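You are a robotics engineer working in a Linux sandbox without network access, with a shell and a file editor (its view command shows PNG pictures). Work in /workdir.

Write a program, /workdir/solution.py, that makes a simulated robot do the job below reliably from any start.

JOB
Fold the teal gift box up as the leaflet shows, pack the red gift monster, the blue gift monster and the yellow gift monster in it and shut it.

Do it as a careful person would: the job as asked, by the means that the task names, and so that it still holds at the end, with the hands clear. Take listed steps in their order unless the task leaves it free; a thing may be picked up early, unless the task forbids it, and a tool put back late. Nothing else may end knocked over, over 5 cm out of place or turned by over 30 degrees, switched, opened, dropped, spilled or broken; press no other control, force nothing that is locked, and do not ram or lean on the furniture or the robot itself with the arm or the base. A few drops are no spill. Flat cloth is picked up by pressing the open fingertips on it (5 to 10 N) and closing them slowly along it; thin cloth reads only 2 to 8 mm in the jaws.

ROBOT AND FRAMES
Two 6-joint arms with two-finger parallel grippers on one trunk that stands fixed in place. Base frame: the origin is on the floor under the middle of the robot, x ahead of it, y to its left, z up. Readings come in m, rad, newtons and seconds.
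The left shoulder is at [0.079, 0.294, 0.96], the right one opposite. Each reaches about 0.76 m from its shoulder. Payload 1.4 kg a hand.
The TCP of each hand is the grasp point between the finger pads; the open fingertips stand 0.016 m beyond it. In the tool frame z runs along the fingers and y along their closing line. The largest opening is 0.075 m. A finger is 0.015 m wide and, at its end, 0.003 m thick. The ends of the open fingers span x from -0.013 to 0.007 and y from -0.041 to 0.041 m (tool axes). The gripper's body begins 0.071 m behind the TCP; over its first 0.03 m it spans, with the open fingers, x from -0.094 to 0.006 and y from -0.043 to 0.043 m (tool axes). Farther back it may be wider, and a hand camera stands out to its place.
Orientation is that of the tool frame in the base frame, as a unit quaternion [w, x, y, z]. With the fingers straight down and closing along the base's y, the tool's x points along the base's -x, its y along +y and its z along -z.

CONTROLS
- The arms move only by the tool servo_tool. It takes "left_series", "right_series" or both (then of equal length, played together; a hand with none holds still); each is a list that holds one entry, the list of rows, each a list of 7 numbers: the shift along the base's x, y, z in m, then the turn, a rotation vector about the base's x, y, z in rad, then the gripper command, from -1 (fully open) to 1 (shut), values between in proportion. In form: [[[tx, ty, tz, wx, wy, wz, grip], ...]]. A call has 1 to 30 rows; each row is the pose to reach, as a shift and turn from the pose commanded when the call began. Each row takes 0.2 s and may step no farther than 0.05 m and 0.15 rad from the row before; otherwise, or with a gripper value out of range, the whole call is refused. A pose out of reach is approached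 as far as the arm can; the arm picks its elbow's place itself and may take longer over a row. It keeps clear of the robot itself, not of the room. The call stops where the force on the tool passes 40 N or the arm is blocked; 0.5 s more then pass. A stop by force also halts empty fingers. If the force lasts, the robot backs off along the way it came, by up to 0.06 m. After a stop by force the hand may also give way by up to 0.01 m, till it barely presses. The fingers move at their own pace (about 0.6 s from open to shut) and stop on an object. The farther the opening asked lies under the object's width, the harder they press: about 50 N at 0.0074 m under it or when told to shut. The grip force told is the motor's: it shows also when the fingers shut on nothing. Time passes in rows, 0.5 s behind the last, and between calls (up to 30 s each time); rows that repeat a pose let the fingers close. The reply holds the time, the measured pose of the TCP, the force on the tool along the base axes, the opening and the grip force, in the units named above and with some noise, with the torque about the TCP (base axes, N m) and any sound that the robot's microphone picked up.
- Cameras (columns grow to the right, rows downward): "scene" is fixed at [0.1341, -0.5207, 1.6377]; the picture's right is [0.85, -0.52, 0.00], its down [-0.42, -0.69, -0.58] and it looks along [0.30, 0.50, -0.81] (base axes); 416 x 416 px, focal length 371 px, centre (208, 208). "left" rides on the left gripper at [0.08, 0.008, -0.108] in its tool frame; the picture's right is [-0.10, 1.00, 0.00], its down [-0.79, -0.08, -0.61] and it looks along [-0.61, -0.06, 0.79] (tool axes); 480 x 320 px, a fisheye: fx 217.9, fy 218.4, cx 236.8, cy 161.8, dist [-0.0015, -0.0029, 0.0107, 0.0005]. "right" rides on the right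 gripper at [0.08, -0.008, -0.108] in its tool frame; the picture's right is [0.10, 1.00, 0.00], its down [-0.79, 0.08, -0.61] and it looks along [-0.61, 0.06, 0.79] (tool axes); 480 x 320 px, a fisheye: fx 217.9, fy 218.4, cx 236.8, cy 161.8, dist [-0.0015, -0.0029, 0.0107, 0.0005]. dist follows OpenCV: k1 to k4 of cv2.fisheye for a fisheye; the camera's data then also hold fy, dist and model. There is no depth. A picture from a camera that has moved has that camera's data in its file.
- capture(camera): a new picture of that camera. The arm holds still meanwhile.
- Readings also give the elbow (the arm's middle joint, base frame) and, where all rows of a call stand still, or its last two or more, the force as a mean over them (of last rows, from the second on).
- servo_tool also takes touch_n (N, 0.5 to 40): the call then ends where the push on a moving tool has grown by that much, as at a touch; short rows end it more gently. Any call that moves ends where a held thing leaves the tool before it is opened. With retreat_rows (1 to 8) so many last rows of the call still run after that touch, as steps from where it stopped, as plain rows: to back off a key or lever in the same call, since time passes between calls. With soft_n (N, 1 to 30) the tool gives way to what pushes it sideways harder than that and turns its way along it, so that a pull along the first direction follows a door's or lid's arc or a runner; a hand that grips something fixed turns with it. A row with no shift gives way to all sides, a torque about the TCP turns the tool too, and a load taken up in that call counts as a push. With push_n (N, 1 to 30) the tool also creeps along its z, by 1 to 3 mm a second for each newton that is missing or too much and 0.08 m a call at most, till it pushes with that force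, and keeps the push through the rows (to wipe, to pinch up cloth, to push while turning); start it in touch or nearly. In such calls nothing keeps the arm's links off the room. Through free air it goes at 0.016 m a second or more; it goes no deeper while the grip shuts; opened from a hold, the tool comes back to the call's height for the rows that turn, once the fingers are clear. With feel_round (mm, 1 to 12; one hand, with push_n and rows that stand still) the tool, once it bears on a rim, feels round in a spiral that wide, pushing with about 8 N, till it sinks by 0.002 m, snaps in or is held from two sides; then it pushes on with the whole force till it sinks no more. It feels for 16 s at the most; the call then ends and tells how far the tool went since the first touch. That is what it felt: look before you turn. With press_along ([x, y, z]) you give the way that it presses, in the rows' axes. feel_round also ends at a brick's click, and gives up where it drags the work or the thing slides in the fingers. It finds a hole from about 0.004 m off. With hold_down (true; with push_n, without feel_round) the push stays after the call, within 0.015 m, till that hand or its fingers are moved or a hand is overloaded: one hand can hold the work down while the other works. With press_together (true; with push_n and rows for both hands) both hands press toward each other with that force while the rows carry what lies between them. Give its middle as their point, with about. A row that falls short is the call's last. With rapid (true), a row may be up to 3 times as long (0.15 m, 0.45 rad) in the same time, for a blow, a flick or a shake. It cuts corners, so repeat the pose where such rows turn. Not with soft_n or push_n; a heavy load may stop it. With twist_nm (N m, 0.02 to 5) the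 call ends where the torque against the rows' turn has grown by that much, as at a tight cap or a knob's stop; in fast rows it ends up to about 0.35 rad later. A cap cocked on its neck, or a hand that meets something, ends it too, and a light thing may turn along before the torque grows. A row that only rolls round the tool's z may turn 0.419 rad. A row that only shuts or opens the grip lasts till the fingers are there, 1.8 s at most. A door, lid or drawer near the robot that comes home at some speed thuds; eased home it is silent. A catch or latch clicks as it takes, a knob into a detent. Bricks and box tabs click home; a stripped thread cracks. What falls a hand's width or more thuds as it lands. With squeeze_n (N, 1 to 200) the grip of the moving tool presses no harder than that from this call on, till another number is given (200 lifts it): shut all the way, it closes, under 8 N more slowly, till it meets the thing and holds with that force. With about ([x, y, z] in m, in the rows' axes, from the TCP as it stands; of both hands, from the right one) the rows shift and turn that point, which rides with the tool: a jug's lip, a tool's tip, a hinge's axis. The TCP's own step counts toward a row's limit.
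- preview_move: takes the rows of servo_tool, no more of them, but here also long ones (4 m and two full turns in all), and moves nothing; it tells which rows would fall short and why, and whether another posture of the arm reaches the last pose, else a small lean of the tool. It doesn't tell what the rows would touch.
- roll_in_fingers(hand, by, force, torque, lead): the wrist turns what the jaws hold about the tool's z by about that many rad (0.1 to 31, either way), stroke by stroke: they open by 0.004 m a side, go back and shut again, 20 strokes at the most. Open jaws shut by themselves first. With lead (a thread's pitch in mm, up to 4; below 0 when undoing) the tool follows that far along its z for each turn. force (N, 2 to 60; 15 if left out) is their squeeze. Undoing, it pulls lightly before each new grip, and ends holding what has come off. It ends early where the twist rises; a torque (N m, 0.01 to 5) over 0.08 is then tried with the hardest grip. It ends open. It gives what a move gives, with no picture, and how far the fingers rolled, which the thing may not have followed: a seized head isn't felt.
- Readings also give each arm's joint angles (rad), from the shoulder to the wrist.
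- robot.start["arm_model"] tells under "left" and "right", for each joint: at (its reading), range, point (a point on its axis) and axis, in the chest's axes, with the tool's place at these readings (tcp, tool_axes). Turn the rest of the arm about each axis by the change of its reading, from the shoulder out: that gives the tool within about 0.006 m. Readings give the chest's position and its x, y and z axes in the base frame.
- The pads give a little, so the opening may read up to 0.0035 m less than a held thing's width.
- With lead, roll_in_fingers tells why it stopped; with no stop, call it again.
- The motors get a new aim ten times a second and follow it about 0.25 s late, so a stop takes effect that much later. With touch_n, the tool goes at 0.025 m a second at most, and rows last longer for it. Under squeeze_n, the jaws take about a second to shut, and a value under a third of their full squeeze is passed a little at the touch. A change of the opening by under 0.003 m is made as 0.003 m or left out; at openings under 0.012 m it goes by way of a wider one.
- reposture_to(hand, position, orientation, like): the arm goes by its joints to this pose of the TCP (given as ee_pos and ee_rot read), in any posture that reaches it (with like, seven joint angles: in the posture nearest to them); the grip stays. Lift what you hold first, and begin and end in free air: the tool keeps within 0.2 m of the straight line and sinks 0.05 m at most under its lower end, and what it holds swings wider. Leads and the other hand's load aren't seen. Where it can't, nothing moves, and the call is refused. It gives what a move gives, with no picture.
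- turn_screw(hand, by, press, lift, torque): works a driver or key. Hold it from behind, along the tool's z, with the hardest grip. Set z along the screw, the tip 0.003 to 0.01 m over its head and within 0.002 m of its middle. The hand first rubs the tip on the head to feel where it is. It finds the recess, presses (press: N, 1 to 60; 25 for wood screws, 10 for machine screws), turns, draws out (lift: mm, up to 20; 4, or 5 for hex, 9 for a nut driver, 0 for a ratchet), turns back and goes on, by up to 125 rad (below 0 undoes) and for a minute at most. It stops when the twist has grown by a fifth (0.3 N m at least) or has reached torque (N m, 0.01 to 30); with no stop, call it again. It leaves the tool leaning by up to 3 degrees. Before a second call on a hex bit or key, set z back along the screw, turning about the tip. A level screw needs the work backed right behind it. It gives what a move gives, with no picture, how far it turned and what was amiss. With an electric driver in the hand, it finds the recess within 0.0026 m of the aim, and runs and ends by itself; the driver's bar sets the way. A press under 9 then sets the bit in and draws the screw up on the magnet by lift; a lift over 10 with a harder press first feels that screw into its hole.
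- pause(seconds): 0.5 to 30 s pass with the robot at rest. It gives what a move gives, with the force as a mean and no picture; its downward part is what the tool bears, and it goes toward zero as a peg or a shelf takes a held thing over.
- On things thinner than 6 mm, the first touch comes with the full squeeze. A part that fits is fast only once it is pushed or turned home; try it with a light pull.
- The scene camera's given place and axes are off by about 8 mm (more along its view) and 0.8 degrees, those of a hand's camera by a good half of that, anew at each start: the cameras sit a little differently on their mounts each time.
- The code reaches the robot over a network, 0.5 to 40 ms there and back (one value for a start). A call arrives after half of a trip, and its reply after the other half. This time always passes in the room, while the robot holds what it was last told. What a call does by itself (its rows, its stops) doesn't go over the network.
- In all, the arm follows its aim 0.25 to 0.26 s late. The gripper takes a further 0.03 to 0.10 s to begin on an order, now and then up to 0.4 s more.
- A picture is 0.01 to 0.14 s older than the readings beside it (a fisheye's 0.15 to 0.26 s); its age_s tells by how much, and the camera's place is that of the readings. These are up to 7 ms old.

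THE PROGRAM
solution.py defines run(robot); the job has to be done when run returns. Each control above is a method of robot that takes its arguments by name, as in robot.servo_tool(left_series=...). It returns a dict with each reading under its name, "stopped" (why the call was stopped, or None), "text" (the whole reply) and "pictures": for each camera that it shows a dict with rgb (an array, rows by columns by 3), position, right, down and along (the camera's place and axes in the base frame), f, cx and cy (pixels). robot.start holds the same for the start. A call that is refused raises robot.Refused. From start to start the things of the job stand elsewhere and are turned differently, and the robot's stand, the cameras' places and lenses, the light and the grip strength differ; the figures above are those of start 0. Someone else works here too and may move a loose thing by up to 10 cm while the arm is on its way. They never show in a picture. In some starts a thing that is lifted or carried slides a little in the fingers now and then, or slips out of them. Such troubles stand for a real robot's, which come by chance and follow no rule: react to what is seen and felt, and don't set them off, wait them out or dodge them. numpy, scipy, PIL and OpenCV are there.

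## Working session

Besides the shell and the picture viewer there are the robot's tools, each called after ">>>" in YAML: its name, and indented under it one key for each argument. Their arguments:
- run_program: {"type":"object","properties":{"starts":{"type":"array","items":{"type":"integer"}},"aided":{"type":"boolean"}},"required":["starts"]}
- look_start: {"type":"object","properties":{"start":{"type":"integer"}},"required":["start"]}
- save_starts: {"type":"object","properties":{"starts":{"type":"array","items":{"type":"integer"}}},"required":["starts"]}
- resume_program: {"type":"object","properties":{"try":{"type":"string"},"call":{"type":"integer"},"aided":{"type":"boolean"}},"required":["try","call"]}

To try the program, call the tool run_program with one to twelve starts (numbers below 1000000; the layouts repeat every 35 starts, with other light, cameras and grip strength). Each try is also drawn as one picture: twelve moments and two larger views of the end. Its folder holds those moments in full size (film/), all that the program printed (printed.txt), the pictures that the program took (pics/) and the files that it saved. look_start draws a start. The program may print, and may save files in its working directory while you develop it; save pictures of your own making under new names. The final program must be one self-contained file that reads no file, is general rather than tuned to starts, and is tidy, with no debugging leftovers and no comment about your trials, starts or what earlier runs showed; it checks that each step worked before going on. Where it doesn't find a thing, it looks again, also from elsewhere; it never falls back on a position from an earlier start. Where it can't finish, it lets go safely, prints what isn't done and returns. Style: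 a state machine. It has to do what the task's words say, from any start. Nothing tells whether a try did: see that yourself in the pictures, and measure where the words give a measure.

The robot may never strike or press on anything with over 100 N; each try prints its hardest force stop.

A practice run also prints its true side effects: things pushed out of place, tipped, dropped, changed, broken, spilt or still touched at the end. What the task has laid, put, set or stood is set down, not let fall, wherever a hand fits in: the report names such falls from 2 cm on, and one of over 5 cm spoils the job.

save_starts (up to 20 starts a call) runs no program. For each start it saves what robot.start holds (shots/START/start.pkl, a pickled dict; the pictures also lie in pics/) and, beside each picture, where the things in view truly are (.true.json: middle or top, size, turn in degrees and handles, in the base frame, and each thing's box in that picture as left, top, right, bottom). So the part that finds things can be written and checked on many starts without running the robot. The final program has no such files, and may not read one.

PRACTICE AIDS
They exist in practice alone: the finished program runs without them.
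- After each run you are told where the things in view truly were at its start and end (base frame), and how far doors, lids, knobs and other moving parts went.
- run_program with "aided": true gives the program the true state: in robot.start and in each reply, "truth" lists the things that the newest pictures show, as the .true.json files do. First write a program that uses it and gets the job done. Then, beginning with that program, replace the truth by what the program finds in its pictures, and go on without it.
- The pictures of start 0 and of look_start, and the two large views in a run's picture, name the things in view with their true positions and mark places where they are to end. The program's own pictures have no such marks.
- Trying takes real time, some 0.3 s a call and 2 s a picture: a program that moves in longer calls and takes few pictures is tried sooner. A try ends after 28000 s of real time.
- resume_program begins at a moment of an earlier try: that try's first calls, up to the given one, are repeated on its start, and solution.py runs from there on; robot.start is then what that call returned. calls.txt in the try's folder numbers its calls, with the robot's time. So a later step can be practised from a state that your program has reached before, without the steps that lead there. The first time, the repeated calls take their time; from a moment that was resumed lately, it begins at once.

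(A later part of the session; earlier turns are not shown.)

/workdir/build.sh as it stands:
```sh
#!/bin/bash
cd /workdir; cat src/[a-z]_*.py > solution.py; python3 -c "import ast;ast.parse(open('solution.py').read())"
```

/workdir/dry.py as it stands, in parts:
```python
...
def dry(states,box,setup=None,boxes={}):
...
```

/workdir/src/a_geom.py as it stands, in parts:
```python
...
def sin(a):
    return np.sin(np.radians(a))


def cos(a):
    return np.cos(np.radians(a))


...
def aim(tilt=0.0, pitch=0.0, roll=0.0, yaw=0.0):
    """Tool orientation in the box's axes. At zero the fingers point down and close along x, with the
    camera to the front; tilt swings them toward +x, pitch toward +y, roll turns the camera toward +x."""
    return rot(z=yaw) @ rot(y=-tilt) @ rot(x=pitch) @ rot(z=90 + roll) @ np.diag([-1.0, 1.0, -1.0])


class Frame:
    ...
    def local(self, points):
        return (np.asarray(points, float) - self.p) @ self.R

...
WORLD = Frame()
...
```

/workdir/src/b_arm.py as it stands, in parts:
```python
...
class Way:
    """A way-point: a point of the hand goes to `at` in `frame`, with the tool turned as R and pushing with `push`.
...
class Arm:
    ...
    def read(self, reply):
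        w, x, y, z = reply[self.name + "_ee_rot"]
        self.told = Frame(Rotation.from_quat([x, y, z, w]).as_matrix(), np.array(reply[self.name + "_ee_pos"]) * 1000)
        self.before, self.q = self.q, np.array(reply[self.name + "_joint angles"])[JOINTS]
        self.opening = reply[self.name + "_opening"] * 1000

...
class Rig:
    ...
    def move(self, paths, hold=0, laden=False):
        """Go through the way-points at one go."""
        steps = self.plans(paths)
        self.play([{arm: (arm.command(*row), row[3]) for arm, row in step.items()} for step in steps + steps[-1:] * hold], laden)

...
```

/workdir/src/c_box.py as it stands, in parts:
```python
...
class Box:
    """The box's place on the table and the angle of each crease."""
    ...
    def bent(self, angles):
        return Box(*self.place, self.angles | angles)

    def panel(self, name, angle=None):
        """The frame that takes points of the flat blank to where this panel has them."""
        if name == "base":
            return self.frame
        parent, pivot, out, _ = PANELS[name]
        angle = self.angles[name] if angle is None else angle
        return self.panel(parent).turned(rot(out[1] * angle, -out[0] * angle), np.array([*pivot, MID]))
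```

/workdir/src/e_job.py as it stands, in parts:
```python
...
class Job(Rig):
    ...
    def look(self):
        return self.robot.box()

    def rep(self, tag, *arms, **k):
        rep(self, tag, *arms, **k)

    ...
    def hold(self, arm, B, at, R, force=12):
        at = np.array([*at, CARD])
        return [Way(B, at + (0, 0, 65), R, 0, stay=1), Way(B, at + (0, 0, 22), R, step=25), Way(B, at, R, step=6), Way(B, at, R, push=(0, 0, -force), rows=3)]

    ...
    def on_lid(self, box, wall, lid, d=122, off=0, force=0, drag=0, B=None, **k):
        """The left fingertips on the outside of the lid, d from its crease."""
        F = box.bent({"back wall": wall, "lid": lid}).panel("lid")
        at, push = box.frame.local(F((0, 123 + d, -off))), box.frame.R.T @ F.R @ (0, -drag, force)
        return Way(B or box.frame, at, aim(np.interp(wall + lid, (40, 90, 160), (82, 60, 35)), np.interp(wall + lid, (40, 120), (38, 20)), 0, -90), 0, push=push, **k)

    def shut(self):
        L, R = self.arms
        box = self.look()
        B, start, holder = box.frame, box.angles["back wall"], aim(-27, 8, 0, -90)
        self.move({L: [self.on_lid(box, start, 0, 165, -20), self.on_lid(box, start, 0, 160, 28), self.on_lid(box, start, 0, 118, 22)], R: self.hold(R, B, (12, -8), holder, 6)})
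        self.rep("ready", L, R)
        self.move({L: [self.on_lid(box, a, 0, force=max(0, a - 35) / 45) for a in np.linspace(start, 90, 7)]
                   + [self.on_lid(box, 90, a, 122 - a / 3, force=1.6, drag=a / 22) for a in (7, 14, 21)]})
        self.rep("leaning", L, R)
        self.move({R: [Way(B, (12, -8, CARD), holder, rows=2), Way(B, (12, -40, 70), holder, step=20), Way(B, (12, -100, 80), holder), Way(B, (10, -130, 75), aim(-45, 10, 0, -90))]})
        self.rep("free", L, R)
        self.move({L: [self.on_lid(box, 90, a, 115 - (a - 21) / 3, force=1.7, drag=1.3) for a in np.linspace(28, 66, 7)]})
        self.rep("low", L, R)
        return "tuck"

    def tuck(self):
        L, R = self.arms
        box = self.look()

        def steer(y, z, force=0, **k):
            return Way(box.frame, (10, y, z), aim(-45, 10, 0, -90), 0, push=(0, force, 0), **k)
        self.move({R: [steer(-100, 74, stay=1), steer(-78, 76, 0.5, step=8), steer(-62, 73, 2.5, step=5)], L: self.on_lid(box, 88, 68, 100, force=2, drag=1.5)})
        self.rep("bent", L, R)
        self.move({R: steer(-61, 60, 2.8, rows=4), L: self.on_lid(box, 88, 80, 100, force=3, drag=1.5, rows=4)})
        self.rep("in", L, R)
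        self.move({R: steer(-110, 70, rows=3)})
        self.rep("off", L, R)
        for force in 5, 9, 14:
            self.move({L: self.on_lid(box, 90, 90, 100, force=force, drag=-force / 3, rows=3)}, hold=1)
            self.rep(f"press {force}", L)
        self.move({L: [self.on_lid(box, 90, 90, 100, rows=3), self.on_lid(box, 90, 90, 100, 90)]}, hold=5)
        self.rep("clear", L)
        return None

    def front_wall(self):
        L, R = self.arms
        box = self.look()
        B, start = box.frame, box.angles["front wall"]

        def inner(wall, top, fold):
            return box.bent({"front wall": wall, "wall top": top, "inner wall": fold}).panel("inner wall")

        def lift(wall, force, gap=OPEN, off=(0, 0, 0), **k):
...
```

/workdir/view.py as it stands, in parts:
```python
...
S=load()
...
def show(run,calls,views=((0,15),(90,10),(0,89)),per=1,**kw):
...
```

```bash
cd /workdir; cat src/z_dev.py view.py dry.py tmp/t.py o.sh tmp/last.py dev.py
```

```text
# ---------------------------------------------------------------- development harness
import glob, os, pickle, sys, traceback
np.set_printoptions(precision=3, suppress=True, linewidth=220)
AB = {n: ''.join(w[0] for w in n.split()).upper() if ' ' in n else n.upper() for n in CREASES}


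class Tap:
    """Counts and logs calls, and keeps the truth."""
    def __init__(s, robot):
        s.robot = robot; s.Refused = robot.Refused; s.start = robot.start; s.n = 0; s.truth = {}; s.log = []; s.job = None; s.tag = ''
        s.last = robot.start; s.note(robot.start)
    def note(s, r):
        for t in r.get('truth') or []:
            n = t['name'].replace('teal gift box', '').strip()
            if n == 'gift monster': n += str(sum(k.startswith(n) and v['n'] == s.n for k, v in s.truth.items()))
            s.truth[n] = dict(t, n=s.n)
    def __getattr__(s, name):
        if name.startswith('__'): raise AttributeError(name)
        def call(**k):
            r = getattr(s.robot, name)(**k); s.n += 1; s.note(r)
            if 'left_ee_pos' in r: s.last = r
            odd = {x: r[x] for x in r if not x.startswith(('left_', 'right_', 'chest', 'left joints', 'right joints')) and x not in ('stopped', 'text', 'time', 'pictures', 'truth')}
            odd |= {'text': x for x in r['text'].split('\n') if 'click' in x or 'thud' in x}
            if r['stopped'] or odd: print('   ODD', s.n, r['stopped'], odd)
            arms = {a.name: dict(goal=a.goal.copy(), sent=a.sent_q.copy(), offset=a.offset.copy(), reach=a.reach.copy(), push=a.push.copy(), sense=a.sense.copy()) for a in s.job.arms} if s.job else {}
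            s.log.append(dict(n=s.n, call=name, tag=s.tag, r={x: v for x, v in s.last.items() if x not in ('pictures', 'truth', 'arm_model')}, pics=r.get('pictures'), truth=dict(s.truth), arms=arms))
            return r
        return call
    def box(s):
        t = s.truth['']
        return Box(t['centre'][0] * 1000, t['centre'][1] * 1000, t['yaw'], {n: s.truth[n]['now'] for n in CREASES if n in s.truth})
    def state(s):
        if '' not in s.truth: return ''
        b = s.truth['']
        return f"box {np.round(np.array(b['centre'])*1000).astype(int)} {b['yaw']:.0f} t{b['tilt']}{'' if b['n']==s.n else '?'} " + ' '.join(f"{AB[n]}={s.truth[n]['now']:.0f}{'' if s.truth[n]['n']==s.n else '?'}" for n in CREASES if n in s.truth and abs(s.truth[n]['now']) > 1.6)


def rep(job, tag, *arms, F=None):
    t = job.robot; F = F or t.box().frame; out = []
    for a in arms:
        f = a.force(a.sent_q - a.q - a.sense * a.friction(a.q))
        r = lambda v: ' '.join(f'{x:.0f}' for x in v)
        out.append(f"{a.name[0].upper()} tip({r(F.local(a.pose()((0,0,16))))}) err({r(-a.error() @ F.R)}) F({r(f @ F.R)}) g{a.opening:.1f}")
    print(f'{t.n:3d} {tag}:', ' '.join(out), '|', t.state())


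def run(robot):
    sys.stdout = open('out.txt', 'w', buffering=1)
    tap = Tap(robot); st = int(os.getcwd().split('start')[-1].split('_')[0])
    if robot.start.get('time', 0) > 0:
        best = None
        for f in sorted(glob.glob(f'/workdir/runs/*start{st}*/ck_*.pkl')):
            d = abs(float(f.split('_')[-1][:-4]) - robot.start['time'])
            if best is None or d <= best[0] + 1e-6: best = d, f
        print('resume', best)
        job, state, tap.n, truth = load_obj(best[1]); tap.truth = truth | tap.truth; job.robot = tap
        state = NEXT or state
        for a in job.arms: a.before = getattr(a, 'before', a.q)
        print('drift', [np.abs(a.q - np.array(robot.start[a.name + '_joint angles'])[JOINTS]).max() for a in job.arms] if 'left_joint angles' in robot.start else None)
    else:
        job, state = Job(tap), Job.FIRST
    tap.job = job; job.st = st
    try:
        while state and state not in STOP:
            tap.tag = state; print(f'== {state} after call {tap.n} t={tap.last.get("time")}')
            state = job.step(state)
            job.robot = None; save_obj((job, state, tap.n, tap.truth), f'ck_{tap.n}_{tap.last["time"]:.2f}.pkl'); job.robot = tap
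        print(f'== END {state} after call {tap.n} t={tap.last.get("time")}', tap.state())
    except Exception:
        print(traceback.format_exc()[-200:] if isinstance(sys.exc_info()[1], Halt) else traceback.format_exc()[-700:]); print(tap.n, tap.state())
    finally:
        pickle.dump(tap.log, open('log.pkl', 'wb'))


class _P(pickle.Pickler):
    def persistent_id(s, o): return o.__name__ if isinstance(o, type) and globals().get(o.__name__) is o and o.__name__ != 'Rotation' else None
class _U(pickle.Unpickler):
    def persistent_load(s, n): return globals()[n]
def save_obj(o, f):
    with open(f, 'wb') as h: _P(h).dump(o)
def load_obj(f): return _U(open(f, 'rb')).load()
"""Kinematic dry run and drawing."""
import sys,pickle,importlib.util,os,numpy as np,cv2
from scipy.spatial import ConvexHull
def load(path='/workdir/solution.py'):
    sp=importlib.util.spec_from_file_location('sol',path); m=importlib.util.module_from_spec(sp); sp.loader.exec_module(m); return m
S=load()
def boxpts(x,y,z): return np.array([(a,b,c) for a in x for b in y for c in z],float)
def hand_parts(gap):
    P=[]
    for s in (1,-1):
        g=gap/2
        P.append(np.array([(x,s*(g+y),16) for x in (-6,7) for y in (0,2.5)]+[(x,s*(g+y),-20) for x in (-42,7) for y in (0,11)],float))
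        P.append(np.array([(x,s*(g+y),-20) for x in (-42,7) for y in (0,11)]+[(7,s*(g+y),-62) for y in (0,22)]+[(-94,s*(g+y),-60) for y in (0,10)]+[(x,s*(g+y),-71) for x in (-94,7) for y in (0,14)],float))
    P.append(boxpts((-94,6),(-45,45),(-71,-90))); P.append(boxpts((-75,-13),(-31,31),(-90,-190)))
    P.append(boxpts((70,96),(-18,18),(-102,-128))); P.append(boxpts((-10,75),(-6,6),(-117,-129)))
    return P
def solids(box,hands,links=()):
    out=[]
    if box is not None:
        for n,(par,piv,o,poly) in S.PANELS.items():
            F=box.panel(n); p=np.array(poly,float)
            out.append((F(np.r_[np.c_[p,0*p[:,0]],np.c_[p,0*p[:,0]+3]]),(40,170,170),n))
    for (F,gap),col in zip(hands,((200,90,90),(90,90,210))):
        for p in hand_parts(gap): out.append((F(p),col,'hand'))
    for pts in links:
        for a,b in zip(pts,pts[1:]):
            c=boxpts((-22,22),(-22,22),(-22,22)); out.append((np.r_[a+c,b+c],(210,210,210),'link'))
    return out
def draw(sol,F,az,el,centre=(0,30,60),scale=1.0,size=(420,330),text=''):
    """Orthographic z-buffer drawing in frame F, seen from azimuth az (0 = from the box front) and elevation el."""
    V=S.rot(z=az)@S.rot(x=-el); right,fwd,up=V.T
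    W,H=size; im=np.full((H,W,3),250,np.uint8); zb=np.full((H,W),1e9); ids=np.zeros((H,W),int); k=0
    sol=[(F(boxpts((-400,400),(-400,400),(-10,-0.2))),(235,215,180),'t')]+sol
    for pts,col,_ in sol:
        p=F.local(pts)-centre; q=np.c_[W/2+scale*p@right,H/2-scale*p@up,p@fwd*scale]
        h=ConvexHull(q)
        for tri,eq in zip(h.simplices,h.equations):
            if eq[2]>-1e-3: continue
            m=np.zeros((H,W),np.uint8); cv2.fillConvexPoly(m,np.round(q[tri,:2]*16).astype(np.int32),1,shift=4)
            yy,xx=np.nonzero(m); z=np.clip(-(eq[0]*xx+eq[1]*yy+eq[3])/eq[2],q[tri,2].min(),q[tri,2].max()); ok=z<zb[yy,xx]; yy,xx=yy[ok],xx[ok]
            zb[yy,xx]=z[ok]; im[yy,xx]=np.array(col)*(0.72+0.28*(eq[:3]@[-0.4,-0.6,-0.7])); ids[yy,xx]=k
        k+=1
    e=(ids!=np.roll(ids,1,0))|(ids!=np.roll(ids,1,1)); im[e]=im[e]*0.55
    cv2.putText(im,text,(3,13),0,0.42,(0,0,0),1); return im
def sheet(ims,n,path='/workdir/tmp/a.png'):
    while len(ims)%n: ims.append(ims[0]*0+255)
    cv2.imwrite(path,np.vstack([np.hstack(ims[i:i+n]) for i in range(0,len(ims),n)])[...,::-1])
def start(s): return pickle.load(open(f'/workdir/shots/{s%35}/start.pkl','rb'))
def logbox(l):
    t=l['truth']['']; return S.Box(t['centre'][0]*1000,t['centre'][1]*1000,t['yaw'],{n:l['truth'][n]['now'] for n in S.CREASES if n in l['truth']})
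def show(run,calls,views=((0,15),(90,10),(0,89)),per=1,**kw):
    log=pickle.load(open(f'/workdir/runs/{run}/log.pkl','rb')); st=start(13); arms=[S.Arm(n,st) for n in ('left','right')]; ims=[]
    for l in log:
        if l['n'] not in calls: continue
        for a in arms: a.read(l['r']); a.offset=l['arms'][a.name]['offset']; a.reach=l['arms'][a.name]['reach']
        b=logbox(l); sol=solids(b,[(a.pose(),a.opening) for a in arms])
        ims+=[draw(sol,b.frame,*v,text=f"{l['n']} {l['tag']}",**kw) for v in views]
    sheet(ims,len(views)*per)
"""Dry run: ideal arms, the truth frozen at a given box."""
import sys,os; sys.path.insert(0,'/workdir')
from view import *
class Fake:
    Refused=Exception
    def __init__(s,box=None): s.start=start(13); s.b=box; s.frames=[]; s.rows=0; s.tip=0
    def box(s): return s.b
    def capture(s,**k): return {}
    def pause(s,**k): return {}
from scipy.optimize import nnls
def hdist(A,B):
    c=A.mean(0); A=A-c; B=B-c; w=1e4
    M=np.vstack([np.c_[A.T,-B.T],np.r_[np.full(len(A),w),np.zeros(len(B))],np.r_[np.zeros(len(A)),np.full(len(B),w)]])
    return nnls(M,np.r_[0,0,0,w,w],maxiter=2000)[1]
def hands_dist(h):
    P=[[F(p) for p in hand_parts(g)] for F,g in h]
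    return min((round(hdist(a,b)),i,j) for i,a in enumerate(P[0]) for j,b in enumerate(P[1]))
def dry(states,box,setup=None,boxes={}):
    f=Fake(box); job=S.Job(f); job.st=13
    def send(rows):
        for a,p in rows[-1].items(): a.sent_q=p[0]; a.sent=a.chain.pose(p[0]); a.q=a.goal.copy(); a.before=a.q; a.opening=max(a.gap,2); 
        f.rows+=len(rows)+2.5; job.reply=f.start|dict(stopped=None); return len(rows)
    def rep(tag,*a,**k): f.frames.append((tag,[(a.pose(),a.gap) for a in job.arms],getattr(job,'shown',None) or f.b,[a.chain.links(a.q)[1][[1,2,3,4,5]] for a in job.arms]))
    job.send=send
    play=job.play; f.close=[]; f.tray=[]; f.table=[]
    def plans(paths,old=job.plans):
        st=old(paths)
        for step in st:
            h=[(a.pose(step[a][0]),step[a][3]) if a in step else (a.pose(a.goal),a.gap) for a in job.arms]
            tray=f.b.frame.turned(S.rot(x=-f.tip),np.array([0,74,0]))(boxpts((-91,91),(-76,73),(0,53))); tag=f.frames[-1][0] if f.frames else ''
            for a,(F,g) in zip(job.arms,h):
                for i,p in list(enumerate(hand_parts(g)))[4:]: f.tray.append((round(hdist(F(p),tray)),a.name,i,tag)); f.table.append((round(F(p)[:,2].min()-740),a.name,i,tag))
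            f.close.append((*hands_dist(h),f.frames[-1][0] if f.frames else ''))
        return st
    job.plans=plans
    for a in job.arms: a.observe=lambda l: None
    job.rep=rep
    if setup: setup(job)
    for st in states:
        f.b=boxes.get(st,f.b); f.tip=0
        try: job.step(st)
        except S.Halt as e: print(st,'after',f.frames[-1][0] if f.frames else '',e); break
    print('time',round(f.rows*0.2),'closest',min(f.close,default=None),'tray',min(f.tray,default=None),'table',min(f.table,default=None)); return f
def showf(f,tags=None,views=((0,15),(90,10),(0,89)),per=1,links=False,**kw):
    ims=[]
    for tag,h,b,lk in f.frames:
        if tags is None or tag in tags: ims+=[draw(solids(b,h,lk if links else ()),b.frame,*v,text=tag,**kw) for v in views]
    sheet(ims,len(views)*per)
import sys; sys.path.insert(0,'/workdir')
from dry import *
T={'left side':89,'right side':89,'left front ear':90,'right front ear':90,'left back ear':91,'right back ear':91,'front wall':90,'wall top':83,'inner wall':97,'left lid wing':94,'right lid wing':94}
for pose in (400,50,-4),:
    b=S.Box(340,130,-90,T); c=S.Box(*pose,T|{'lid flap':62,'back wall':38})
    def setup(j): j.robot.truth={f'gift monster{i}':dict(centre=[.573+.02*i,-.158-.078*i,.76],yaw=-166,tilt=0) for i in range(3)}
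    f=dry(['back_wall','lid_flap','pack','shut','tuck'],b,setup,{'lid_flap':c})
    print(sorted(f.close)[:3], sorted(f.tray)[:12:2])
#!/bin/sh
cat /workdir/runs/$(ls /workdir/runs | tail -1)/out.txt | sed 's/FW=[89].*IW=[0-9?]* //; s/LS=.*LBE=[0-9?]* //; s/RS=.*RBE=[0-9?]* *//' | tail -${1:-20}
import sys; sys.path.insert(0,'/workdir')
from view import *
import glob
run=sorted(glob.glob('runs/*'))[-1]
log=pickle.load(open(run+'/log.pkl','rb')); st=start(13); arms=[S.Arm(n,st) for n in ('left','right')]
for l in log[-int(sys.argv[1]):]:
  for a in arms:
    if a.name[0] in sys.argv[2]:
        a.read(l['r']); a.offset=l['arms'][a.name]['offset']; a.reach=l['arms'][a.name]['reach']
        print(l['n'],a.name,'tip',a.pose()((0,0,16)).round(),'goal',a.pose(l['arms'][a.name]['goal'])((0,0,16)).round(),'open',round(a.opening,1),l['r'][a.name+'_finger_force'],l['r'][a.name+'_wrist_force'])
import numpy as np, json, pickle, cv2
from scipy.spatial.transform import Rotation as Rot
np.set_printoptions(precision=4,suppress=True,linewidth=200)
def load_start(s): return pickle.load(open(f'/workdir/shots/{s}/start.pkl','rb'))
def truth(s):
    T={}
    for c in ['scene','left','right']:
        for t in json.load(open(f'/workdir/shots/{s}/pics/000_{c}.true.json'))['things']:
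            T[t['name']+(str(t['centre']) if t['name']=='gift monster' else '')]=t
    return T
def loadpic(p):
    d=json.load(open(p.replace('.png','.json')))
    d={k:(np.array(v) if isinstance(v,list) else v) for k,v in d.items()}
    d['rgb']=cv2.imread(p)[...,::-1].copy()
    return d
def project(c,P):
    P=np.asarray(P,float)
    R=np.array([c['right'],c['down'],c['along']])
    q=(P-c['position'])@R.T
    if 'dist' not in c:
        return np.stack([c['cx']+c['f']*q[...,0]/q[...,2],c['cy']+c['f']*q[...,1]/q[...,2]],-1)
    r=np.hypot(q[...,0],q[...,1])+1e-12
    th=np.arctan2(r,q[...,2]); k=c['dist']
    td=th*(1+k[0]*th**2+k[1]*th**4+k[2]*th**6+k[3]*th**8)
    return np.stack([c['cx']+c['f']*td*q[...,0]/r,c['cy']+c['fy']*td*q[...,1]/r],-1)
def rays(c,uv):
    uv=np.asarray(uv,float)
    R=np.array([c['right'],c['down'],c['along']])
    x=(uv[...,0]-c['cx'])/c['f']; y=(uv[...,1]-c['cy'])/c.get('fy',c['f'])
    if 'dist' not in c:
        d=np.stack([x,y,np.ones_like(x)],-1)
    else:
        td=np.hypot(x,y)+1e-12; th=td.copy(); k=c['dist']
        for _ in range(8):
            th=td/(1+k[0]*th**2+k[1]*th**4+k[2]*th**6+k[3]*th**8)
        d=np.stack([np.sin(th)*x/td,np.sin(th)*y/td,np.cos(th)],-1)
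    d=d@R
    return d/np.linalg.norm(d,axis=-1,keepdims=True)
def onplane(c,uv,z):
    d=rays(c,uv); t=(z-c['position'][2])/d[...,2]
    return c['position']+d*t[...,None]
def ortho(c,x0,x1,y0,y1,z,res):
    xs=np.arange(x1,x0,-res); ys=np.arange(y1,y0,-res)
    P=np.stack([*np.meshgrid(xs,ys,indexing='ij'),np.full((len(xs),len(ys)),z)],-1)
    uv=project(c,P).astype(np.float32)
    return cv2.remap(c['rgb'],uv[...,0],uv[...,1],cv2.INTER_CUBIC)
def save(p,im): cv2.imwrite(p,np.ascontiguousarray(im[...,::-1]) if im.ndim==3 else im)
```

```bash
cd /workdir; ./o.sh 30 | sed 's/array//g'; ls runs/060_start13 runs/060_start13/film; cat > tmp/v.py <<'E'
import sys; sys.path.insert(0,'/workdir')
from view import *
show('060_start13',[147,148,149],views=((0,15),(90,5),(0,89)),scale=0.7,centre=(0,90,90),size=(330,280))
E
python3 tmp/v.py
```

```text
resume (0.0, '/workdir/runs/059_start13/ck_119_286.60.pkl')
drift [np.float64(0.0), np.float64(0.0)]
== pack after call 119 t=286.6
   ODD 120 None {'taken': ''}
124 taken 12.1: R tip(3 -4 7) err(3 -7 -6) F(-0 -1 2) g27.4 | box [402  44 741] -1 t0 BW=31 LF=60 LLW=94 RLW=95
128 put: R tip(-40 30 8) err(-1 -4 -3) F(0 0 0) g27.4 | box [402  45 741] -1 t0 BW=31 LF=60 LLW=94 RLW=95?
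[(([-46.,  35.,  19.]), 2), (([ 196., -278.,   19.]), 3), (([ 217., -354.,   20.]), 3)]
133 taken 13.0: R tip(1 -3 6) err(1 -6 -7) F(-0 -1 1) g28.1 | box [394  43 741] -5 t0 BW=29 LF=60 LLW=94 RLW=95
137 put: R tip(31 35 8) err(-6 0 -3) F(-0 -1 2) g28.1 | box [394  43 741] -4 t0 BW=29 LF=60 LLW=94 RLW=95?
[(([-35.,  34.,  19.]), 2), (([31., 38., 18.]), 3), (([ 249., -337.,   20.]), 3)]
142 taken 12.1: R tip(-0 4 11) err(-0 1 -2) F(0 0 0) g27.4 | box [400  43 741] -4 t0 BW=29 LF=60 LLW=94 RLW=95
146 put: R tip(-43 -23 13) err(0 1 2) F(1 1 -2) g27.7 | box [404  46 741] -4 t0 BW=29 LF=60 LLW=94 RLW=95?
[(([-41.,  37.,  19.]), 2), (([25., 38., 18.]), 3), (([-46., -29.,  19.]), 3)]
== shut after call 147 t=342.2
148 ready: L tip(-13 241 56) err(0 0 -4) F(-2 -0 -2) g0.0 R tip(12 -0 2) err(-4 -3 -1) F(0 0 -6) g0.0 | box [393  35 741] -11 t0 BW=5 LID=-4 LF=59 LLW=94 RLW=95?
149 leaning: L tip(-4 42 153) err(-5 -2 -5) F(0 -1 -2) g0.0 R tip(12 -0 2) err(-4 -3 -1) F(0 0 -7) g0.0 | box [393  35 741] -11 t0 BW=11 LID=-3 LF=59? LLW=94 RLW=95
150 free: L tip(-4 43 151) err(-5 -1 -8) F(0 -1 -0) g0.0 R tip(16 -123 69) err(-6 -4 -6) F(0 -0 1) g0.0 | box [393  35 741] -11 t0 BW=11 LID=-3 LF=59? LLW=94 RLW=95
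151 low: L tip(-2 1 81) err(-6 8 -11) F(1 -1 -2) g0.0 R tip(15 -123 70) err(-7 -3 -5) F(0 0 0) g0.0 | box [393  35 741] -11 t0 BW=11 LID=-3 LF=59? LLW=94 RLW=95
== tuck after call 151 t=354.8
152 bent: L tip(-6 -5 80) err(-6 10 -13) F(0 -2 -2) g0.0 R tip(12 -55 79) err(2 7 5) F(0 1 -0) g0.0 | box [393  35 741] -11 t0 BW=11 LID=-3 LF=59? LLW=94 RLW=95
153 in: L tip(-8 -9 58) err(-7 12 -14) F(0 -1 -2) g0.0 R tip(14 -53 68) err(4 8 7) F(-0 1 -1) g0.0 | box [393  35 741] -11 t0 BW=11 LID=-3 LF=59? LLW=94 RLW=95
154 off: L tip(-9 -9 56) err(-9 12 -16) F(0 -1 -1) g0.0 R tip(11 -110 67) err(1 -0 -3) F(-1 -1 0) g0.0 | box [393  35 741] -11 t0 BW=11 LID=-3 LF=59? LLW=94 RLW=95
155 press 5: L tip(-17 -15 30) err(-17 10 -22) F(-0 -1 -1) g0.0 | box [393  35 741] -11 t0 BW=12 LID=-3 LF=59? LLW=94 RLW=95
156 press 9: L tip(-24 -14 19) err(-24 10 -32) F(-1 -1 -2) g0.0 | box [392  34 741] -11 t0 BW=12 LID=-2 LF=59? LLW=94 RLW=95
157 press 14: L tip(-39 -10 6) err(-39 15 -45) F(-1 -0 -2) g0.0 | box [391  35 741] -11 t0 BW=12 LID=-2 LF=59? LLW=94 RLW=95
158 clear: L tip(4 -23 141) err(1 2 -1) F(-1 1 3) g0.0 | box [391  35 741] -11 t0 BW=12 LID=-2 LF=59? LLW=94 RLW=95
== END None after call 158 t=366.7 box [391  35 741] -11 t0 BW=12 LID=-2 LF=59? LLW=94 RLW=95
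runs/060_start13:
calls.txt
ck_147_342.20.pkl
ck_151_354.80.pkl
ck_158_366.70.pkl
film
film.png
log.pkl
out.txt
pics
printed.txt
solution.py

runs/060_start13/film:
00_249s.png
01_263s.png
02_263s.png
03_277s.png
04_287s.png
05_304s.png
06_304s.png
07_320s.png
08_337s.png
09_357s.png
10_357s.png
11_367s.png
```

View /workdir/tmp/a.png

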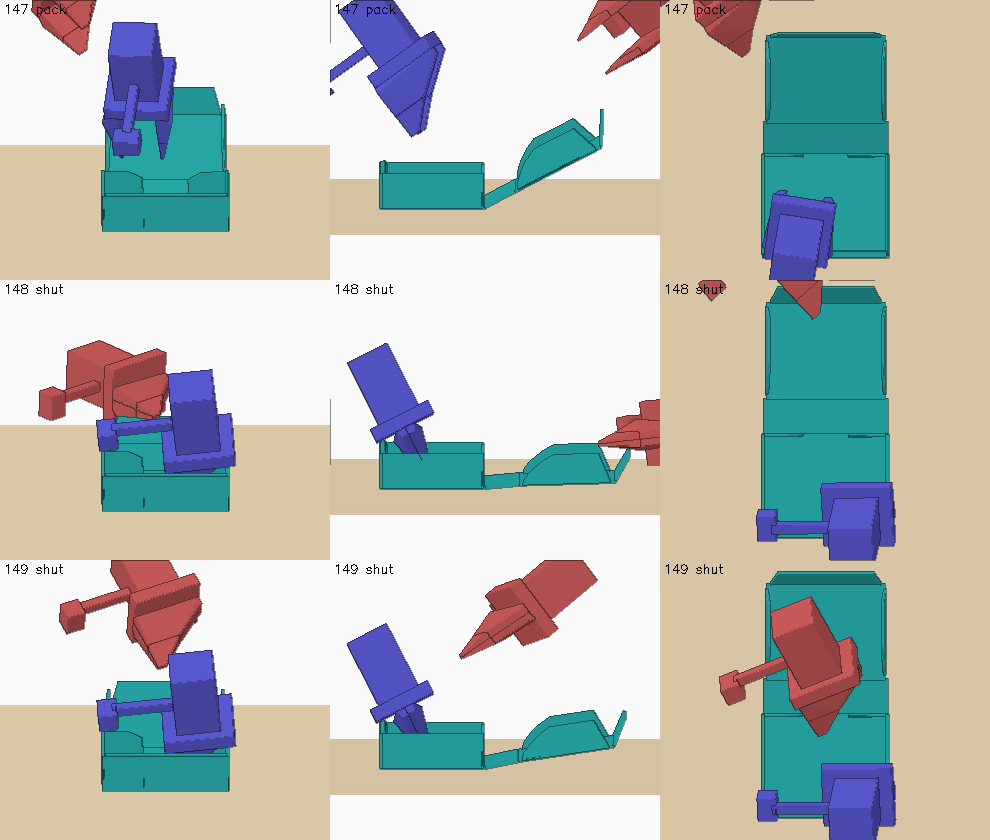

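```bash
cd /workdir; python3 - <<'E'
import re
p='src/e_job.py'; s=open(p).read()
s=s.replace("""        self.move({L: [self.on_lid(box, start, 0, 165, -20), self.on_lid(box, start, 0, 160, 28), self.on_lid(box, start, 0, 118, 22)], R: self.hold(R, B, (12, -8), holder, 6)})
""","""        first = self.on_lid(box, start, 0, 118, 20, step=20)
        back = first.at - 85 * first.R[:, 2]
        self.move({L: [Way(WORLD, back + B.R @ (-50, 0, 80), first.R, 0), Way(WORLD, back, first.R, stay=1), first], R: self.hold(R, B, (12, -8), holder, 6)})
""")
open(p,'w').write(s)
E
sh build.sh; python3 tmp/t.py
```

```text
[(array([ 187., -195.,   20.]), 0), (array([ 212., -272.,   20.]), 0), (array([ 238., -348.,   20.]), 0)]
[(array([ 187., -195.,   20.]), 0), (array([ 212., -272.,   20.]), 0), (array([ 238., -348.,   20.]), 0)]
[(array([ 187., -195.,   20.]), 0), (array([ 212., -272.,   20.]), 0), (array([ 238., -348.,   20.]), 0)]
shut after put the left arm would come near the wall at [309. 355. 918.]
time 75 closest (47, 4, 0, 'rolled') tray (14, 'left', 6, 'taken') table (53, 'right', 6, 'put')
[(47, 4, 0, 'rolled'), (47, 4, 0, 'rolled'), (47, 4, 0, 'rolled')] [(14, 'left', 6, 'taken'), (16, 'right', 6, 'put'), (16, 'right', 6, 'put'), (16, 'right', 6, 'put'), (16, 'right', 6, 'taken 0.0'), (16, 'right', 6, 'taken 0.0')]
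```

>>> resume_program:
  try: "060_start13"
  call: 147
  aided: true

```text
start 13: the program ran to its end; ended at 342 s after 0 calls; force stops 0; side effects: none; picture: runs/061_start13/film.png
truly, at the start (base frame, m): teal gift box middle [0.441, 0.059, 0.741], turned -70.0 degrees; gift monster middle [0.573, -0.158, 0.76], turned -166.0 degrees; teal gift box inside top [0.442, 0.059, 0.743], turned -70.0 degrees; gift monster middle [0.593, -0.237, 0.759], turned -166.0 degrees; gift monster middle [0.613, -0.314, 0.76], turned -166.0 degrees; teal gift box inner wall middle [0.296, 0.005, 0.741], turned to -0.0 degrees (shut 90.0, open 0.0); teal gift box wall top middle [0.322, 0.015, 0.741], turned to -0.0 degrees (shut 90.0, open 0.0); teal gift box left front ear middle [0.308, 0.131, 0.741], turned to -0.0 degrees (shut 90.0, open 0.0); teal gift box front wall middle [0.348, 0.025, 0.741], turned to -0.0 degrees (shut 90.0, open 0.0); teal gift box right front ear middle [0.386, -0.082, 0.741], turned to -0.0 degrees (shut 90.0, open 0.0); teal gift box left side middle [0.401, 0.165, 0.741], turned to 0.0 degrees (shut 90.0, open 0.0); teal gift box right side middle [0.48, -0.048, 0.741], turned to 0.0 degrees (shut 90.0, open 0.0); gift tray middle [0.593, -0.236, 0.745], turned -166.0 degrees; teal gift box left back ear middle [0.494, 0.199, 0.741], turned to 0.0 degrees (shut 90.0, open 0.0); teal gift box back wall middle [0.533, 0.093, 0.741], turned to -0.0 degrees (shut 90.0, open 0.0); teal gift box right back ear middle [0.572, -0.014, 0.741], turned to 0.0 degrees (shut 90.0, open 0.0)
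truly, at the end (base frame, m): teal gift box middle [0.398, 0.044, 0.741], turned -7.0 degrees; gift monster middle [0.362, 0.083, 0.759], turned -106.0 degrees; teal gift box inside top [0.398, 0.046, 0.743], turned -7.0 degrees; gift monster middle [0.428, 0.079, 0.758], turned -113.0 degrees; gift monster middle [0.352, 0.017, 0.759], turned -107.0 degrees; teal gift box wall top middle [0.389, -0.026, 0.791], turned to 80.9 degrees (shut 90.0, open 0.0); teal gift box inner wall middle [0.39, -0.023, 0.767], turned to 98.2 degrees (shut 90.0, open 0.0); teal gift box front wall middle [0.389, -0.03, 0.766], turned to 89.5 degrees (shut 90.0, open 0.0); teal gift box left side middle [0.309, 0.055, 0.766], turned to 88.6 degrees (shut 90.0, open 0.0); teal gift box left back ear middle [0.345, 0.122, 0.767], turned to 90.2 degrees (shut 90.0, open 0.0); teal gift box right side middle [0.485, 0.033, 0.766], turned to 91.5 degrees (shut 90.0, open 0.0); teal gift box left lid wing middle [0.336, 0.226, 0.814], turned to 94.1 degrees (shut 90.0, open 0.0); teal gift box lid flap middle [0.427, 0.283, 0.848], turned to 59.8 degrees (shut 90.0, open 0.0); teal gift box back wall middle [0.409, 0.139, 0.753], turned to 28.2 degrees (shut 90.0, open 0.0); teal gift box right back ear middle [0.467, 0.107, 0.765], turned to 90.5 degrees (shut 90.0, open 0.0); teal gift box lid middle [0.419, 0.221, 0.796], turned to -0.9 degrees (shut 90.0, open 0.0)
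truly, parts that move: teal gift box inner wall turns from 90 (shut) to 0 (open) degrees: -0 at the start, -0 to 98.2 on the way, 98.2 at the end; teal gift box wall top turns from 90 (shut) to 0 (open) degrees: -0 at the start, -0 to 81 on the way, 80.9 at the end; teal gift box left front ear turns from 90 (shut) to 0 (open) degrees: -0 at the start, -0 to -0 on the way, -0 at the end; teal gift box front wall turns from 90 (shut) to 0 (open) degrees: -0 at the start, -0 to 89.5 on the way, 89.5 at the end; teal gift box right front ear turns from 90 (shut) to 0 (open) degrees: -0 at the start, -0 to -0 on the way, -0 at the end; teal gift box left side turns from 90 (shut) to 0 (open) degrees: 0 at the start, 0 to 90.4 on the way, 88.6 at the end; teal gift box right side turns from 90 (shut) to 0 (open) degrees: 0 at the start, 0 to 91.5 on the way, 91.5 at the end; teal gift box left back ear turns from 90 (shut) to 0 (open) degrees: 0 at the start, 0 to 90.2 on the way, 90.2 at the end
```

```bash
cd /workdir; ./o.sh 30 | sed 's/array//g'
```

```text
resume (0.0, '/workdir/runs/060_start13/ck_147_342.20.pkl')
drift [np.float64(0.0), np.float64(0.0)]
== shut after call 147 t=342.2
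 File "solution.py", line 214, in plan
    raise Halt(f"the {self.name} arm would come near the wall at {target.p.round()}")
<run_path>.Halt: the left arm would come near the wall at [324. 366. 893.]

147 box [398  44 741] -7 t0? BW=28? LF=60? LLW=94? RLW=95?
```

```bash
cd /workdir; python3 - <<'E'
import re
p='src/e_job.py'; s=open(p).read()
s=s.replace("""        back = first.at - 85 * first.R[:, 2]
        self.move({L: [Way(WORLD, back + B.R @ (-50, 0, 80), first.R, 0), Way(WORLD, back, first.R, stay=1), first],""","""        back = first.at + B.R @ (-30, 36, 0)
        self.move({L: [Way(WORLD, back + B.R @ (0, 0, 110), first.R, 0, stay=1), Way(WORLD, back, first.R, stay=2), first],""")
open(p,'w').write(s)
E
sh build.sh; python3 tmp/t.py | tail -2
```

```text
time 98 closest (36, 2, 0, 'bent') tray (10, 'right', 4, 'leaning') table (52, 'left', 4, 'put')
[(36, 2, 0, 'bent'), (39, 2, 0, 'bent'), (41, 2, 0, 'bent')] [(10, 'right', 4, 'leaning'), (10, 'right', 4, 'put'), (10, 'right', 4, 'put'), (10, 'right', 4, 'ready'), (10, 'right', 4, 'ready'), (10, 'right', 4, 'ready')]
```

>>> resume_program:
  try: "060_start13"
  call: 147
  aided: true

```text
start 13: the program ran to its end; ended at 367 s after 11 calls; force stops 0; side effects: gift blue is still touched; gift pack lid is still touched; picture: runs/062_start13/film.png
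truly, at the start (base frame, m): teal gift box middle [0.441, 0.059, 0.741], turned -70.0 degrees; gift monster middle [0.573, -0.158, 0.76], turned -166.0 degrees; teal gift box inside top [0.442, 0.059, 0.743], turned -70.0 degrees; gift monster middle [0.593, -0.237, 0.759], turned -166.0 degrees; gift monster middle [0.613, -0.314, 0.76], turned -166.0 degrees; teal gift box inner wall middle [0.296, 0.005, 0.741], turned to -0.0 degrees (shut 90.0, open 0.0); teal gift box wall top middle [0.322, 0.015, 0.741], turned to -0.0 degrees (shut 90.0, open 0.0); teal gift box left front ear middle [0.308, 0.131, 0.741], turned to -0.0 degrees (shut 90.0, open 0.0); teal gift box front wall middle [0.348, 0.025, 0.741], turned to -0.0 degrees (shut 90.0, open 0.0); teal gift box right front ear middle [0.386, -0.082, 0.741], turned to -0.0 degrees (shut 90.0, open 0.0); teal gift box left side middle [0.401, 0.165, 0.741], turned to 0.0 degrees (shut 90.0, open 0.0); teal gift box right side middle [0.48, -0.048, 0.741], turned to 0.0 degrees (shut 90.0, open 0.0); gift tray middle [0.593, -0.236, 0.745], turned -166.0 degrees; teal gift box left back ear middle [0.494, 0.199, 0.741], turned to 0.0 degrees (shut 90.0, open 0.0); teal gift box back wall middle [0.533, 0.093, 0.741], turned to -0.0 degrees (shut 90.0, open 0.0); teal gift box right back ear middle [0.572, -0.014, 0.741], turned to 0.0 degrees (shut 90.0, open 0.0)
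truly, at the end (base frame, m): teal gift box middle [0.465, -0.327, 0.741], turned 13.0 degrees; gift monster middle [0.417, -0.312, 0.759], turned -98.0 degrees; teal gift box inside top [0.465, -0.325, 0.743], turned 13.0 degrees; gift monster middle [0.442, -0.219, 0.82], turned -108.0 degrees; gift monster middle [0.424, -0.37, 0.759], turned -86.0 degrees; teal gift box lid flap middle [0.423, -0.15, 0.906], turned to 59.6 degrees (shut 90.0, open 0.0); teal gift box lid middle [0.43, -0.181, 0.831], turned to 11.6 degrees (shut 90.0, open 0.0); teal gift box left back ear middle [0.388, -0.272, 0.767], turned to 90.0 degrees (shut 90.0, open 0.0); teal gift box back wall middle [0.444, -0.237, 0.758], turned to 42.9 degrees (shut 90.0, open 0.0); teal gift box left lid wing middle [0.352, -0.213, 0.844], turned to 94.0 degrees (shut 90.0, open 0.0); teal gift box right back ear middle [0.508, -0.243, 0.765], turned to 88.6 degrees (shut 90.0, open 0.0); teal gift box right lid wing middle [0.514, -0.174, 0.844], turned to 94.7 degrees (shut 90.0, open 0.0); teal gift box left side middle [0.378, -0.347, 0.766], turned to 88.7 degrees (shut 90.0, open 0.0); teal gift box right side middle [0.551, -0.306, 0.766], turned to 91.4 degrees (shut 90.0, open 0.0); teal gift box wall top middle [0.481, -0.396, 0.791], turned to 80.9 degrees (shut 90.0, open 0.0); teal gift box inner wall middle [0.481, -0.392, 0.767], turned to 98.2 degrees (shut 90.0, open 0.0)
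truly, parts that move: teal gift box inner wall turns from 90 (shut) to 0 (open) degrees: -0 at the start, -0 to 98.2 on the way, 98.2 at the end; teal gift box wall top turns from 90 (shut) to 0 (open) degrees: -0 at the start, -0 to 80.9 on the way, 80.9 at the end; teal gift box left front ear turns from 90 (shut) to 0 (open) degrees: -0 at the start, -0 to -0 on the way, -0 at the end; teal gift box front wall turns from 90 (shut) to 0 (open) degrees: -0 at the start, -0 to 89.5 on the way, 89.5 at the end; teal gift box right front ear turns from 90 (shut) to 0 (open) degrees: -0 at the start, -0 to -0 on the way, -0 at the end; teal gift box left side turns from 90 (shut) to 0 (open) degrees: 0 at the start, 0 to 88.7 on the way, 88.7 at the end; teal gift box right side turns from 90 (shut) to 0 (open) degrees: 0 at the start, 0 to 91.5 on the way, 91.4 at the end; teal gift box left back ear turns from 90 (shut) to 0 (open) degrees: 0 at the start, 0 to 90.2 on the way, 90 at the end
```

```bash
cd /workdir; ./o.sh 30 | sed 's/array//g'
```

```text
resume (0.0, '/workdir/runs/060_start13/ck_147_342.20.pkl')
drift [np.float64(0.0), np.float64(0.0)]
== shut after call 147 t=342.2
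148 ready: L tip(-1 232 59) err(-1 0 -3) F(-2 -0 -2) g0.0 R tip(9 -10 3) err(-3 -2 -0) F(0 -0 -5) g0.0 | box [398  44 741] -7 t0 BW=28? LF=60 LLW=94 RLW=95
149 leaning: L tip(-1 35 156) err(-1 1 -3) F(0 -2 -3) g0.0 R tip(8 -10 2) err(-4 -2 -1) F(0 -0 -5) g0.0 | box [398  44 741] -7 t0 BW=90 LID=24 LF=60 LLW=94 RLW=95
150 free: L tip(-9 164 151) err(-3 2 -8) F(0 -2 -1) g0.0 R tip(-17 -5 71) err(-4 -2 -4) F(0 0 1) g0.0 | box [405 -84 741] -1 t0 BW=54 LID=10 LF=60 LLW=94 RLW=95
151 low: L tip(-12 166 81) err(-4 8 -11) F(0 -1 -2) g0.0 R tip(-18 43 71) err(-5 -1 -3) F(0 -0 0) g0.0 | box [ 406 -130  741] 1 t0 BW=47 LID=9 LF=60 LLW=94 RLW=95
== tuck after call 151 t=354.9
152 bent: L tip(-11 192 63) err(-7 24 -28) F(-0 -0 2) g0.0 R tip(-5 113 71) err(-2 -6 -2) F(2 5 -2) g0.0 | box [ 445 -307  741] 12 t0 BW=33 LID=17 LF=62 LLW=94 RLW=95
153 in: L tip(-16 221 32) err(-1 37 -40) F(-1 -1 0) g0.0 R tip(-15 135 58) err(-1 -7 -2) F(2 5 -2) g0.0 | box [ 465 -325  747] 14 t5 BW=26 LID=16 LF=71 LLW=94 RLW=95
154 off: L tip(-13 219 38) err(-2 28 -34) F(-1 1 2) g0.0 R tip(-19 101 69) err(3 -1 -1) F(-1 0 -0) g0.0 | box [ 466 -332  741] 15 t0 BW=30 LID=8 LF=63 LLW=94 RLW=95
155 press 5: L tip(-19 220 17) err(-6 22 -34) F(-1 1 2) g0.0 | box [ 467 -343  741] 14 t0 BW=30 LID=7 LF=62 LLW=94 RLW=95
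156 press 9: L tip(-23 223 6) err(-10 25 -45) F(-2 2 0) g0.0 | box [ 467 -344  741] 14 t0 BW=31 LID=7 LF=60 LLW=94 RLW=95
157 press 14: L tip(-24 224 4) err(-11 26 -46) F(-2 0 -5) g0.0 | box [ 467 -344  741] 14 t0 BW=31 LID=7 LF=60 LLW=94 RLW=95
158 clear: L tip(-16 187 132) err(2 7 -10) F(-1 1 2) g0.0 | box [ 465 -327  741] 13 t0 BW=43 LID=12 LF=60 LLW=94 RLW=95
== END None after call 158 t=367.4 box [ 465 -327  741] 13 t0 BW=43 LID=12 LF=60 LLW=94 RLW=95
```

```bash
cd /workdir; python3 - <<'E'
import re
p='src/e_job.py'; s=open(p).read()
a=s.index("    def shut(self):"); b=s.index("    def front_wall(self):")
s=s[:a]+'''    def shut(self):
        L, R = self.arms
        box = self.look()
        B, start = box.frame, box.angles["back wall"]

        def hook(back, down=0, **k):
            return Way(B, (15, -67 - back * sin(40), 38 + back * cos(40)), aim(-40, 10, 0, -90), 26, push=(0, 0, -down), **k)
        first = self.on_lid(box, start, 0, 118, 20, step=20)
        back = first.at + B.R @ (-30, 36, 0)
        self.move({L: [Way(WORLD, back + B.R @ (0, 0, 110), first.R, 0, stay=1), Way(WORLD, back, first.R, stay=2), first],
                   R: [hook(90, stay=1), hook(40, stay=1), hook(0, step=10), hook(0, 4, rows=2)]})
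        self.rep("ready", L, R)
        self.move({L: [self.on_lid(box, a, 0, 118 - max(0, a - 60), force=max(0, a - 35) / 40, drag=max(0, a - 60) / 25) for a in np.linspace(start, 90, 7)]
                   + [self.on_lid(box, 90, a, 88 - a / 2, force=1.4 + a / 30, drag=1.5) for a in (7, 14, 21, 28)]})
        self.rep("leaning", L, R)
        self.move({L: [self.on_lid(box, 90, a, 72, force=2.4, drag=1.5 - (a - 28) / 20) for a in (35, 42, 49, 56)]})
        self.rep("low", L, R)
        self.move({R: [hook(0, rows=2), hook(60, step=15)]})
        self.rep("free", L, R)
        return "tuck"

    def tuck(self):
        L, R = self.arms
        box = self.look()
        B, lid = box.frame, box.angles["lid"] + box.angles["back wall"] - 90

        def steer(lid, flap, force=0, off=0, **k):
            F = box.bent({"back wall": 90, "lid": lid}).panel("lid flap", flap)
            return Way(B, B.local(F((10, 289, -off))), aim(-45, 10, 0, -90), 0, push=B.R.T @ F.R @ (0, 0, force), **k)
        self.move({R: [Way(B, (10, -130, 120), aim(-45, 10, 0, -90), 0), steer(lid, 60, off=22, stay=1), steer(lid, 60, off=4, step=8)]})
        self.rep("before", L, R)
        self.move({R: [steer(lid + 1, 70, 0.8), steer(lid + 2, 80, 1.8), steer(lid + 3, 90, 2.8), steer(lid + 4, 100, 3.8), steer(lid + 5, 104, 4.2)],
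                   L: self.on_lid(box, 90, lid + 5, 72, force=3.2, drag=-2, rows=5)})
        self.rep("bent", L, R)
        self.move({R: steer(70, 102, 4, rows=4), L: self.on_lid(box, 90, 70, 72, force=3.5, drag=-2, rows=4)})
        self.rep("near", L, R)
        self.move({R: steer(77, 98, 3.6, rows=3), L: self.on_lid(box, 90, 79, 72, force=5, drag=-2, rows=3)})
        self.rep("in", L, R)
        self.move({R: Way(B, (10, -110, 85), aim(-45, 10, 0, -90), rows=4), L: self.on_lid(box, 90, 80, 72, force=5, drag=-1, rows=4)})
        self.rep("off", L, R)
        for force in 7, 11, 16:
            self.move({L: self.on_lid(box, 90, 90, 72, force=force, drag=-force / 4, rows=3)}, hold=1)
            self.rep(f"press {force}", L)
        self.move({L: [self.on_lid(box, 90, 90, 72, rows=3), self.on_lid(box, 90, 90, 72, 90)]}, hold=5)
        self.rep("clear", L)
        return None

'''+s[b:]
open(p,'w').write(s)
E
sh build.sh; cat > tmp/t.py <<'E'
import sys; sys.path.insert(0,'/workdir')
from dry import *
T={'left side':89,'right side':89,'left front ear':90,'right front ear':90,'left back ear':91,'right back ear':91,'front wall':90,'wall top':83,'inner wall':97,'left lid wing':94,'right lid wing':94}
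for pose in (398,44,-7),:
    c=S.Box(*pose,T|{'lid flap':62,'back wall':29})
    def setup(j):
        j.move({j.left:S.Way(c.frame,(-100,240,200),S.aim(50,35,0,-90)),j.right:S.Way(c.frame,(-40,-24,110),S.aim(0,35,0,-12))})
    f=dry(['shut','tuck'],c,setup,{'tuck':c.bent({'back wall':90,'lid':56})})
    print(sorted(f.close)[:3], sorted(f.tray)[:12:2])
E
python3 tmp/t.py
```

```text
time 28 closest (62, 2, 0, 'before') tray (40, 'left', 4, 'off') table (28, 'left', 4, '')
[(62, 2, 0, 'before'), (62, 2, 0, 'bent'), (62, 2, 0, 'bent')] [(40, 'left', 4, 'off'), (40, 'left', 4, 'press 11'), (40, 'left', 4, 'press 16'), (40, 'left', 4, 'press 16'), (40, 'left', 4, 'press 7'), (44, 'left', 4, 'off')]
```

>>> resume_program:
  try: "060_start13"
  call: 147
  aided: true

```text
start 13: the program ran to its end; ended at 370 s after 13 calls; force stops 0; side effects: gift pack front is still touched; gift pack inner is still touched; gift pack back is still touched; picture: runs/063_start13/film.png
truly, at the start (base frame, m): teal gift box middle [0.441, 0.059, 0.741], turned -70.0 degrees; gift monster middle [0.573, -0.158, 0.76], turned -166.0 degrees; teal gift box inside top [0.442, 0.059, 0.743], turned -70.0 degrees; gift monster middle [0.593, -0.237, 0.759], turned -166.0 degrees; gift monster middle [0.613, -0.314, 0.76], turned -166.0 degrees; teal gift box inner wall middle [0.296, 0.005, 0.741], turned to -0.0 degrees (shut 90.0, open 0.0); teal gift box wall top middle [0.322, 0.015, 0.741], turned to -0.0 degrees (shut 90.0, open 0.0); teal gift box left front ear middle [0.308, 0.131, 0.741], turned to -0.0 degrees (shut 90.0, open 0.0); teal gift box front wall middle [0.348, 0.025, 0.741], turned to -0.0 degrees (shut 90.0, open 0.0); teal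 gift box right front ear middle [0.386, -0.082, 0.741], turned to -0.0 degrees (shut 90.0, open 0.0); teal gift box left side middle [0.401, 0.165, 0.741], turned to 0.0 degrees (shut 90.0, open 0.0); teal gift box right side middle [0.48, -0.048, 0.741], turned to 0.0 degrees (shut 90.0, open 0.0); gift tray middle [0.593, -0.236, 0.745], turned -166.0 degrees; teal gift box left back ear middle [0.494, 0.199, 0.741], turned to 0.0 degrees (shut 90.0, open 0.0); teal gift box back wall middle [0.533, 0.093, 0.741], turned to -0.0 degrees (shut 90.0, open 0.0); teal gift box right back ear middle [0.572, -0.014, 0.741], turned to 0.0 degrees (shut 90.0, open 0.0)
truly, at the end (base frame, m): teal gift box middle [0.365, -0.054, 0.867], turned -25.0 degrees; gift monster middle [0.302, -0.039, 0.868], turned -88.0 degrees; teal gift box inside top [0.365, -0.054, 0.869], turned -25.0 degrees; gift monster middle [0.357, -0.095, 0.846], turned -91.0 degrees; gift monster middle [0.303, -0.072, 0.837], turned -94.0 degrees; teal gift box wall top middle [0.333, -0.132, 0.846], turned to 74.5 degrees (shut 90.0, open 0.0); teal gift box inner wall middle [0.343, -0.115, 0.833], turned to 105.7 degrees (shut 90.0, open 0.0); teal gift box front wall middle [0.343, -0.118, 0.827], turned to 90.4 degrees (shut 90.0, open 0.0); teal gift box back wall middle [0.371, -0.008, 0.946], turned to 49.5 degrees (shut 90.0, open 0.0); teal gift box left front ear middle [0.29, -0.091, 0.82], turned to 89.9 degrees (shut 90.0, open 0.0); teal gift box left back ear middle [0.31, 0.001, 0.925], turned to 91.3 degrees (shut 90.0, open 0.0); teal gift box right back ear middle [0.42, -0.05, 0.945], turned to 91.6 degrees (shut 90.0, open 0.0); teal gift box right side middle [0.434,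 -0.107, 0.898], turned to 91.4 degrees (shut 90.0, open 0.0); teal gift box left side middle [0.275, -0.033, 0.867], turned to 88.9 degrees (shut 90.0, open 0.0); teal gift box lid middle [0.351, -0.014, 1.037], turned to -0.2 degrees (shut 90.0, open 0.0); teal gift box left lid wing middle [0.268, 0.003, 1.023], turned to 93.8 degrees (shut 90.0, open 0.0)
truly, parts that move: teal gift box inner wall turns from 90 (shut) to 0 (open) degrees: -0 at the start, -0 to 105.7 on the way, 105.7 at the end; teal gift box wall top turns from 90 (shut) to 0 (open) degrees: -0 at the start, -0 to 80.9 on the way, 74.5 at the end; teal gift box left front ear turns from 90 (shut) to 0 (open) degrees: -0 at the start, -0 to 89.9 on the way, 89.9 at the end; teal gift box front wall turns from 90 (shut) to 0 (open) degrees: -0 at the start, -0 to 90.5 on the way, 90.4 at the end; teal gift box right front ear turns from 90 (shut) to 0 (open) degrees: -0 at the start, -0 to -0 on the way, -0 at the end; teal gift box left side turns from 90 (shut) to 0 (open) degrees: 0 at the start, 0 to 88.9 on the way, 88.9 at the end; teal gift box right side turns from 90 (shut) to 0 (open) degrees: 0 at the start, 0 to 91.5 on the way, 91.4 at the end; teal gift box left back ear turns from 90 (shut) to 0 (open) degrees: 0 at the start, 0 to 91.8 on the way, 91.3 at the end
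```

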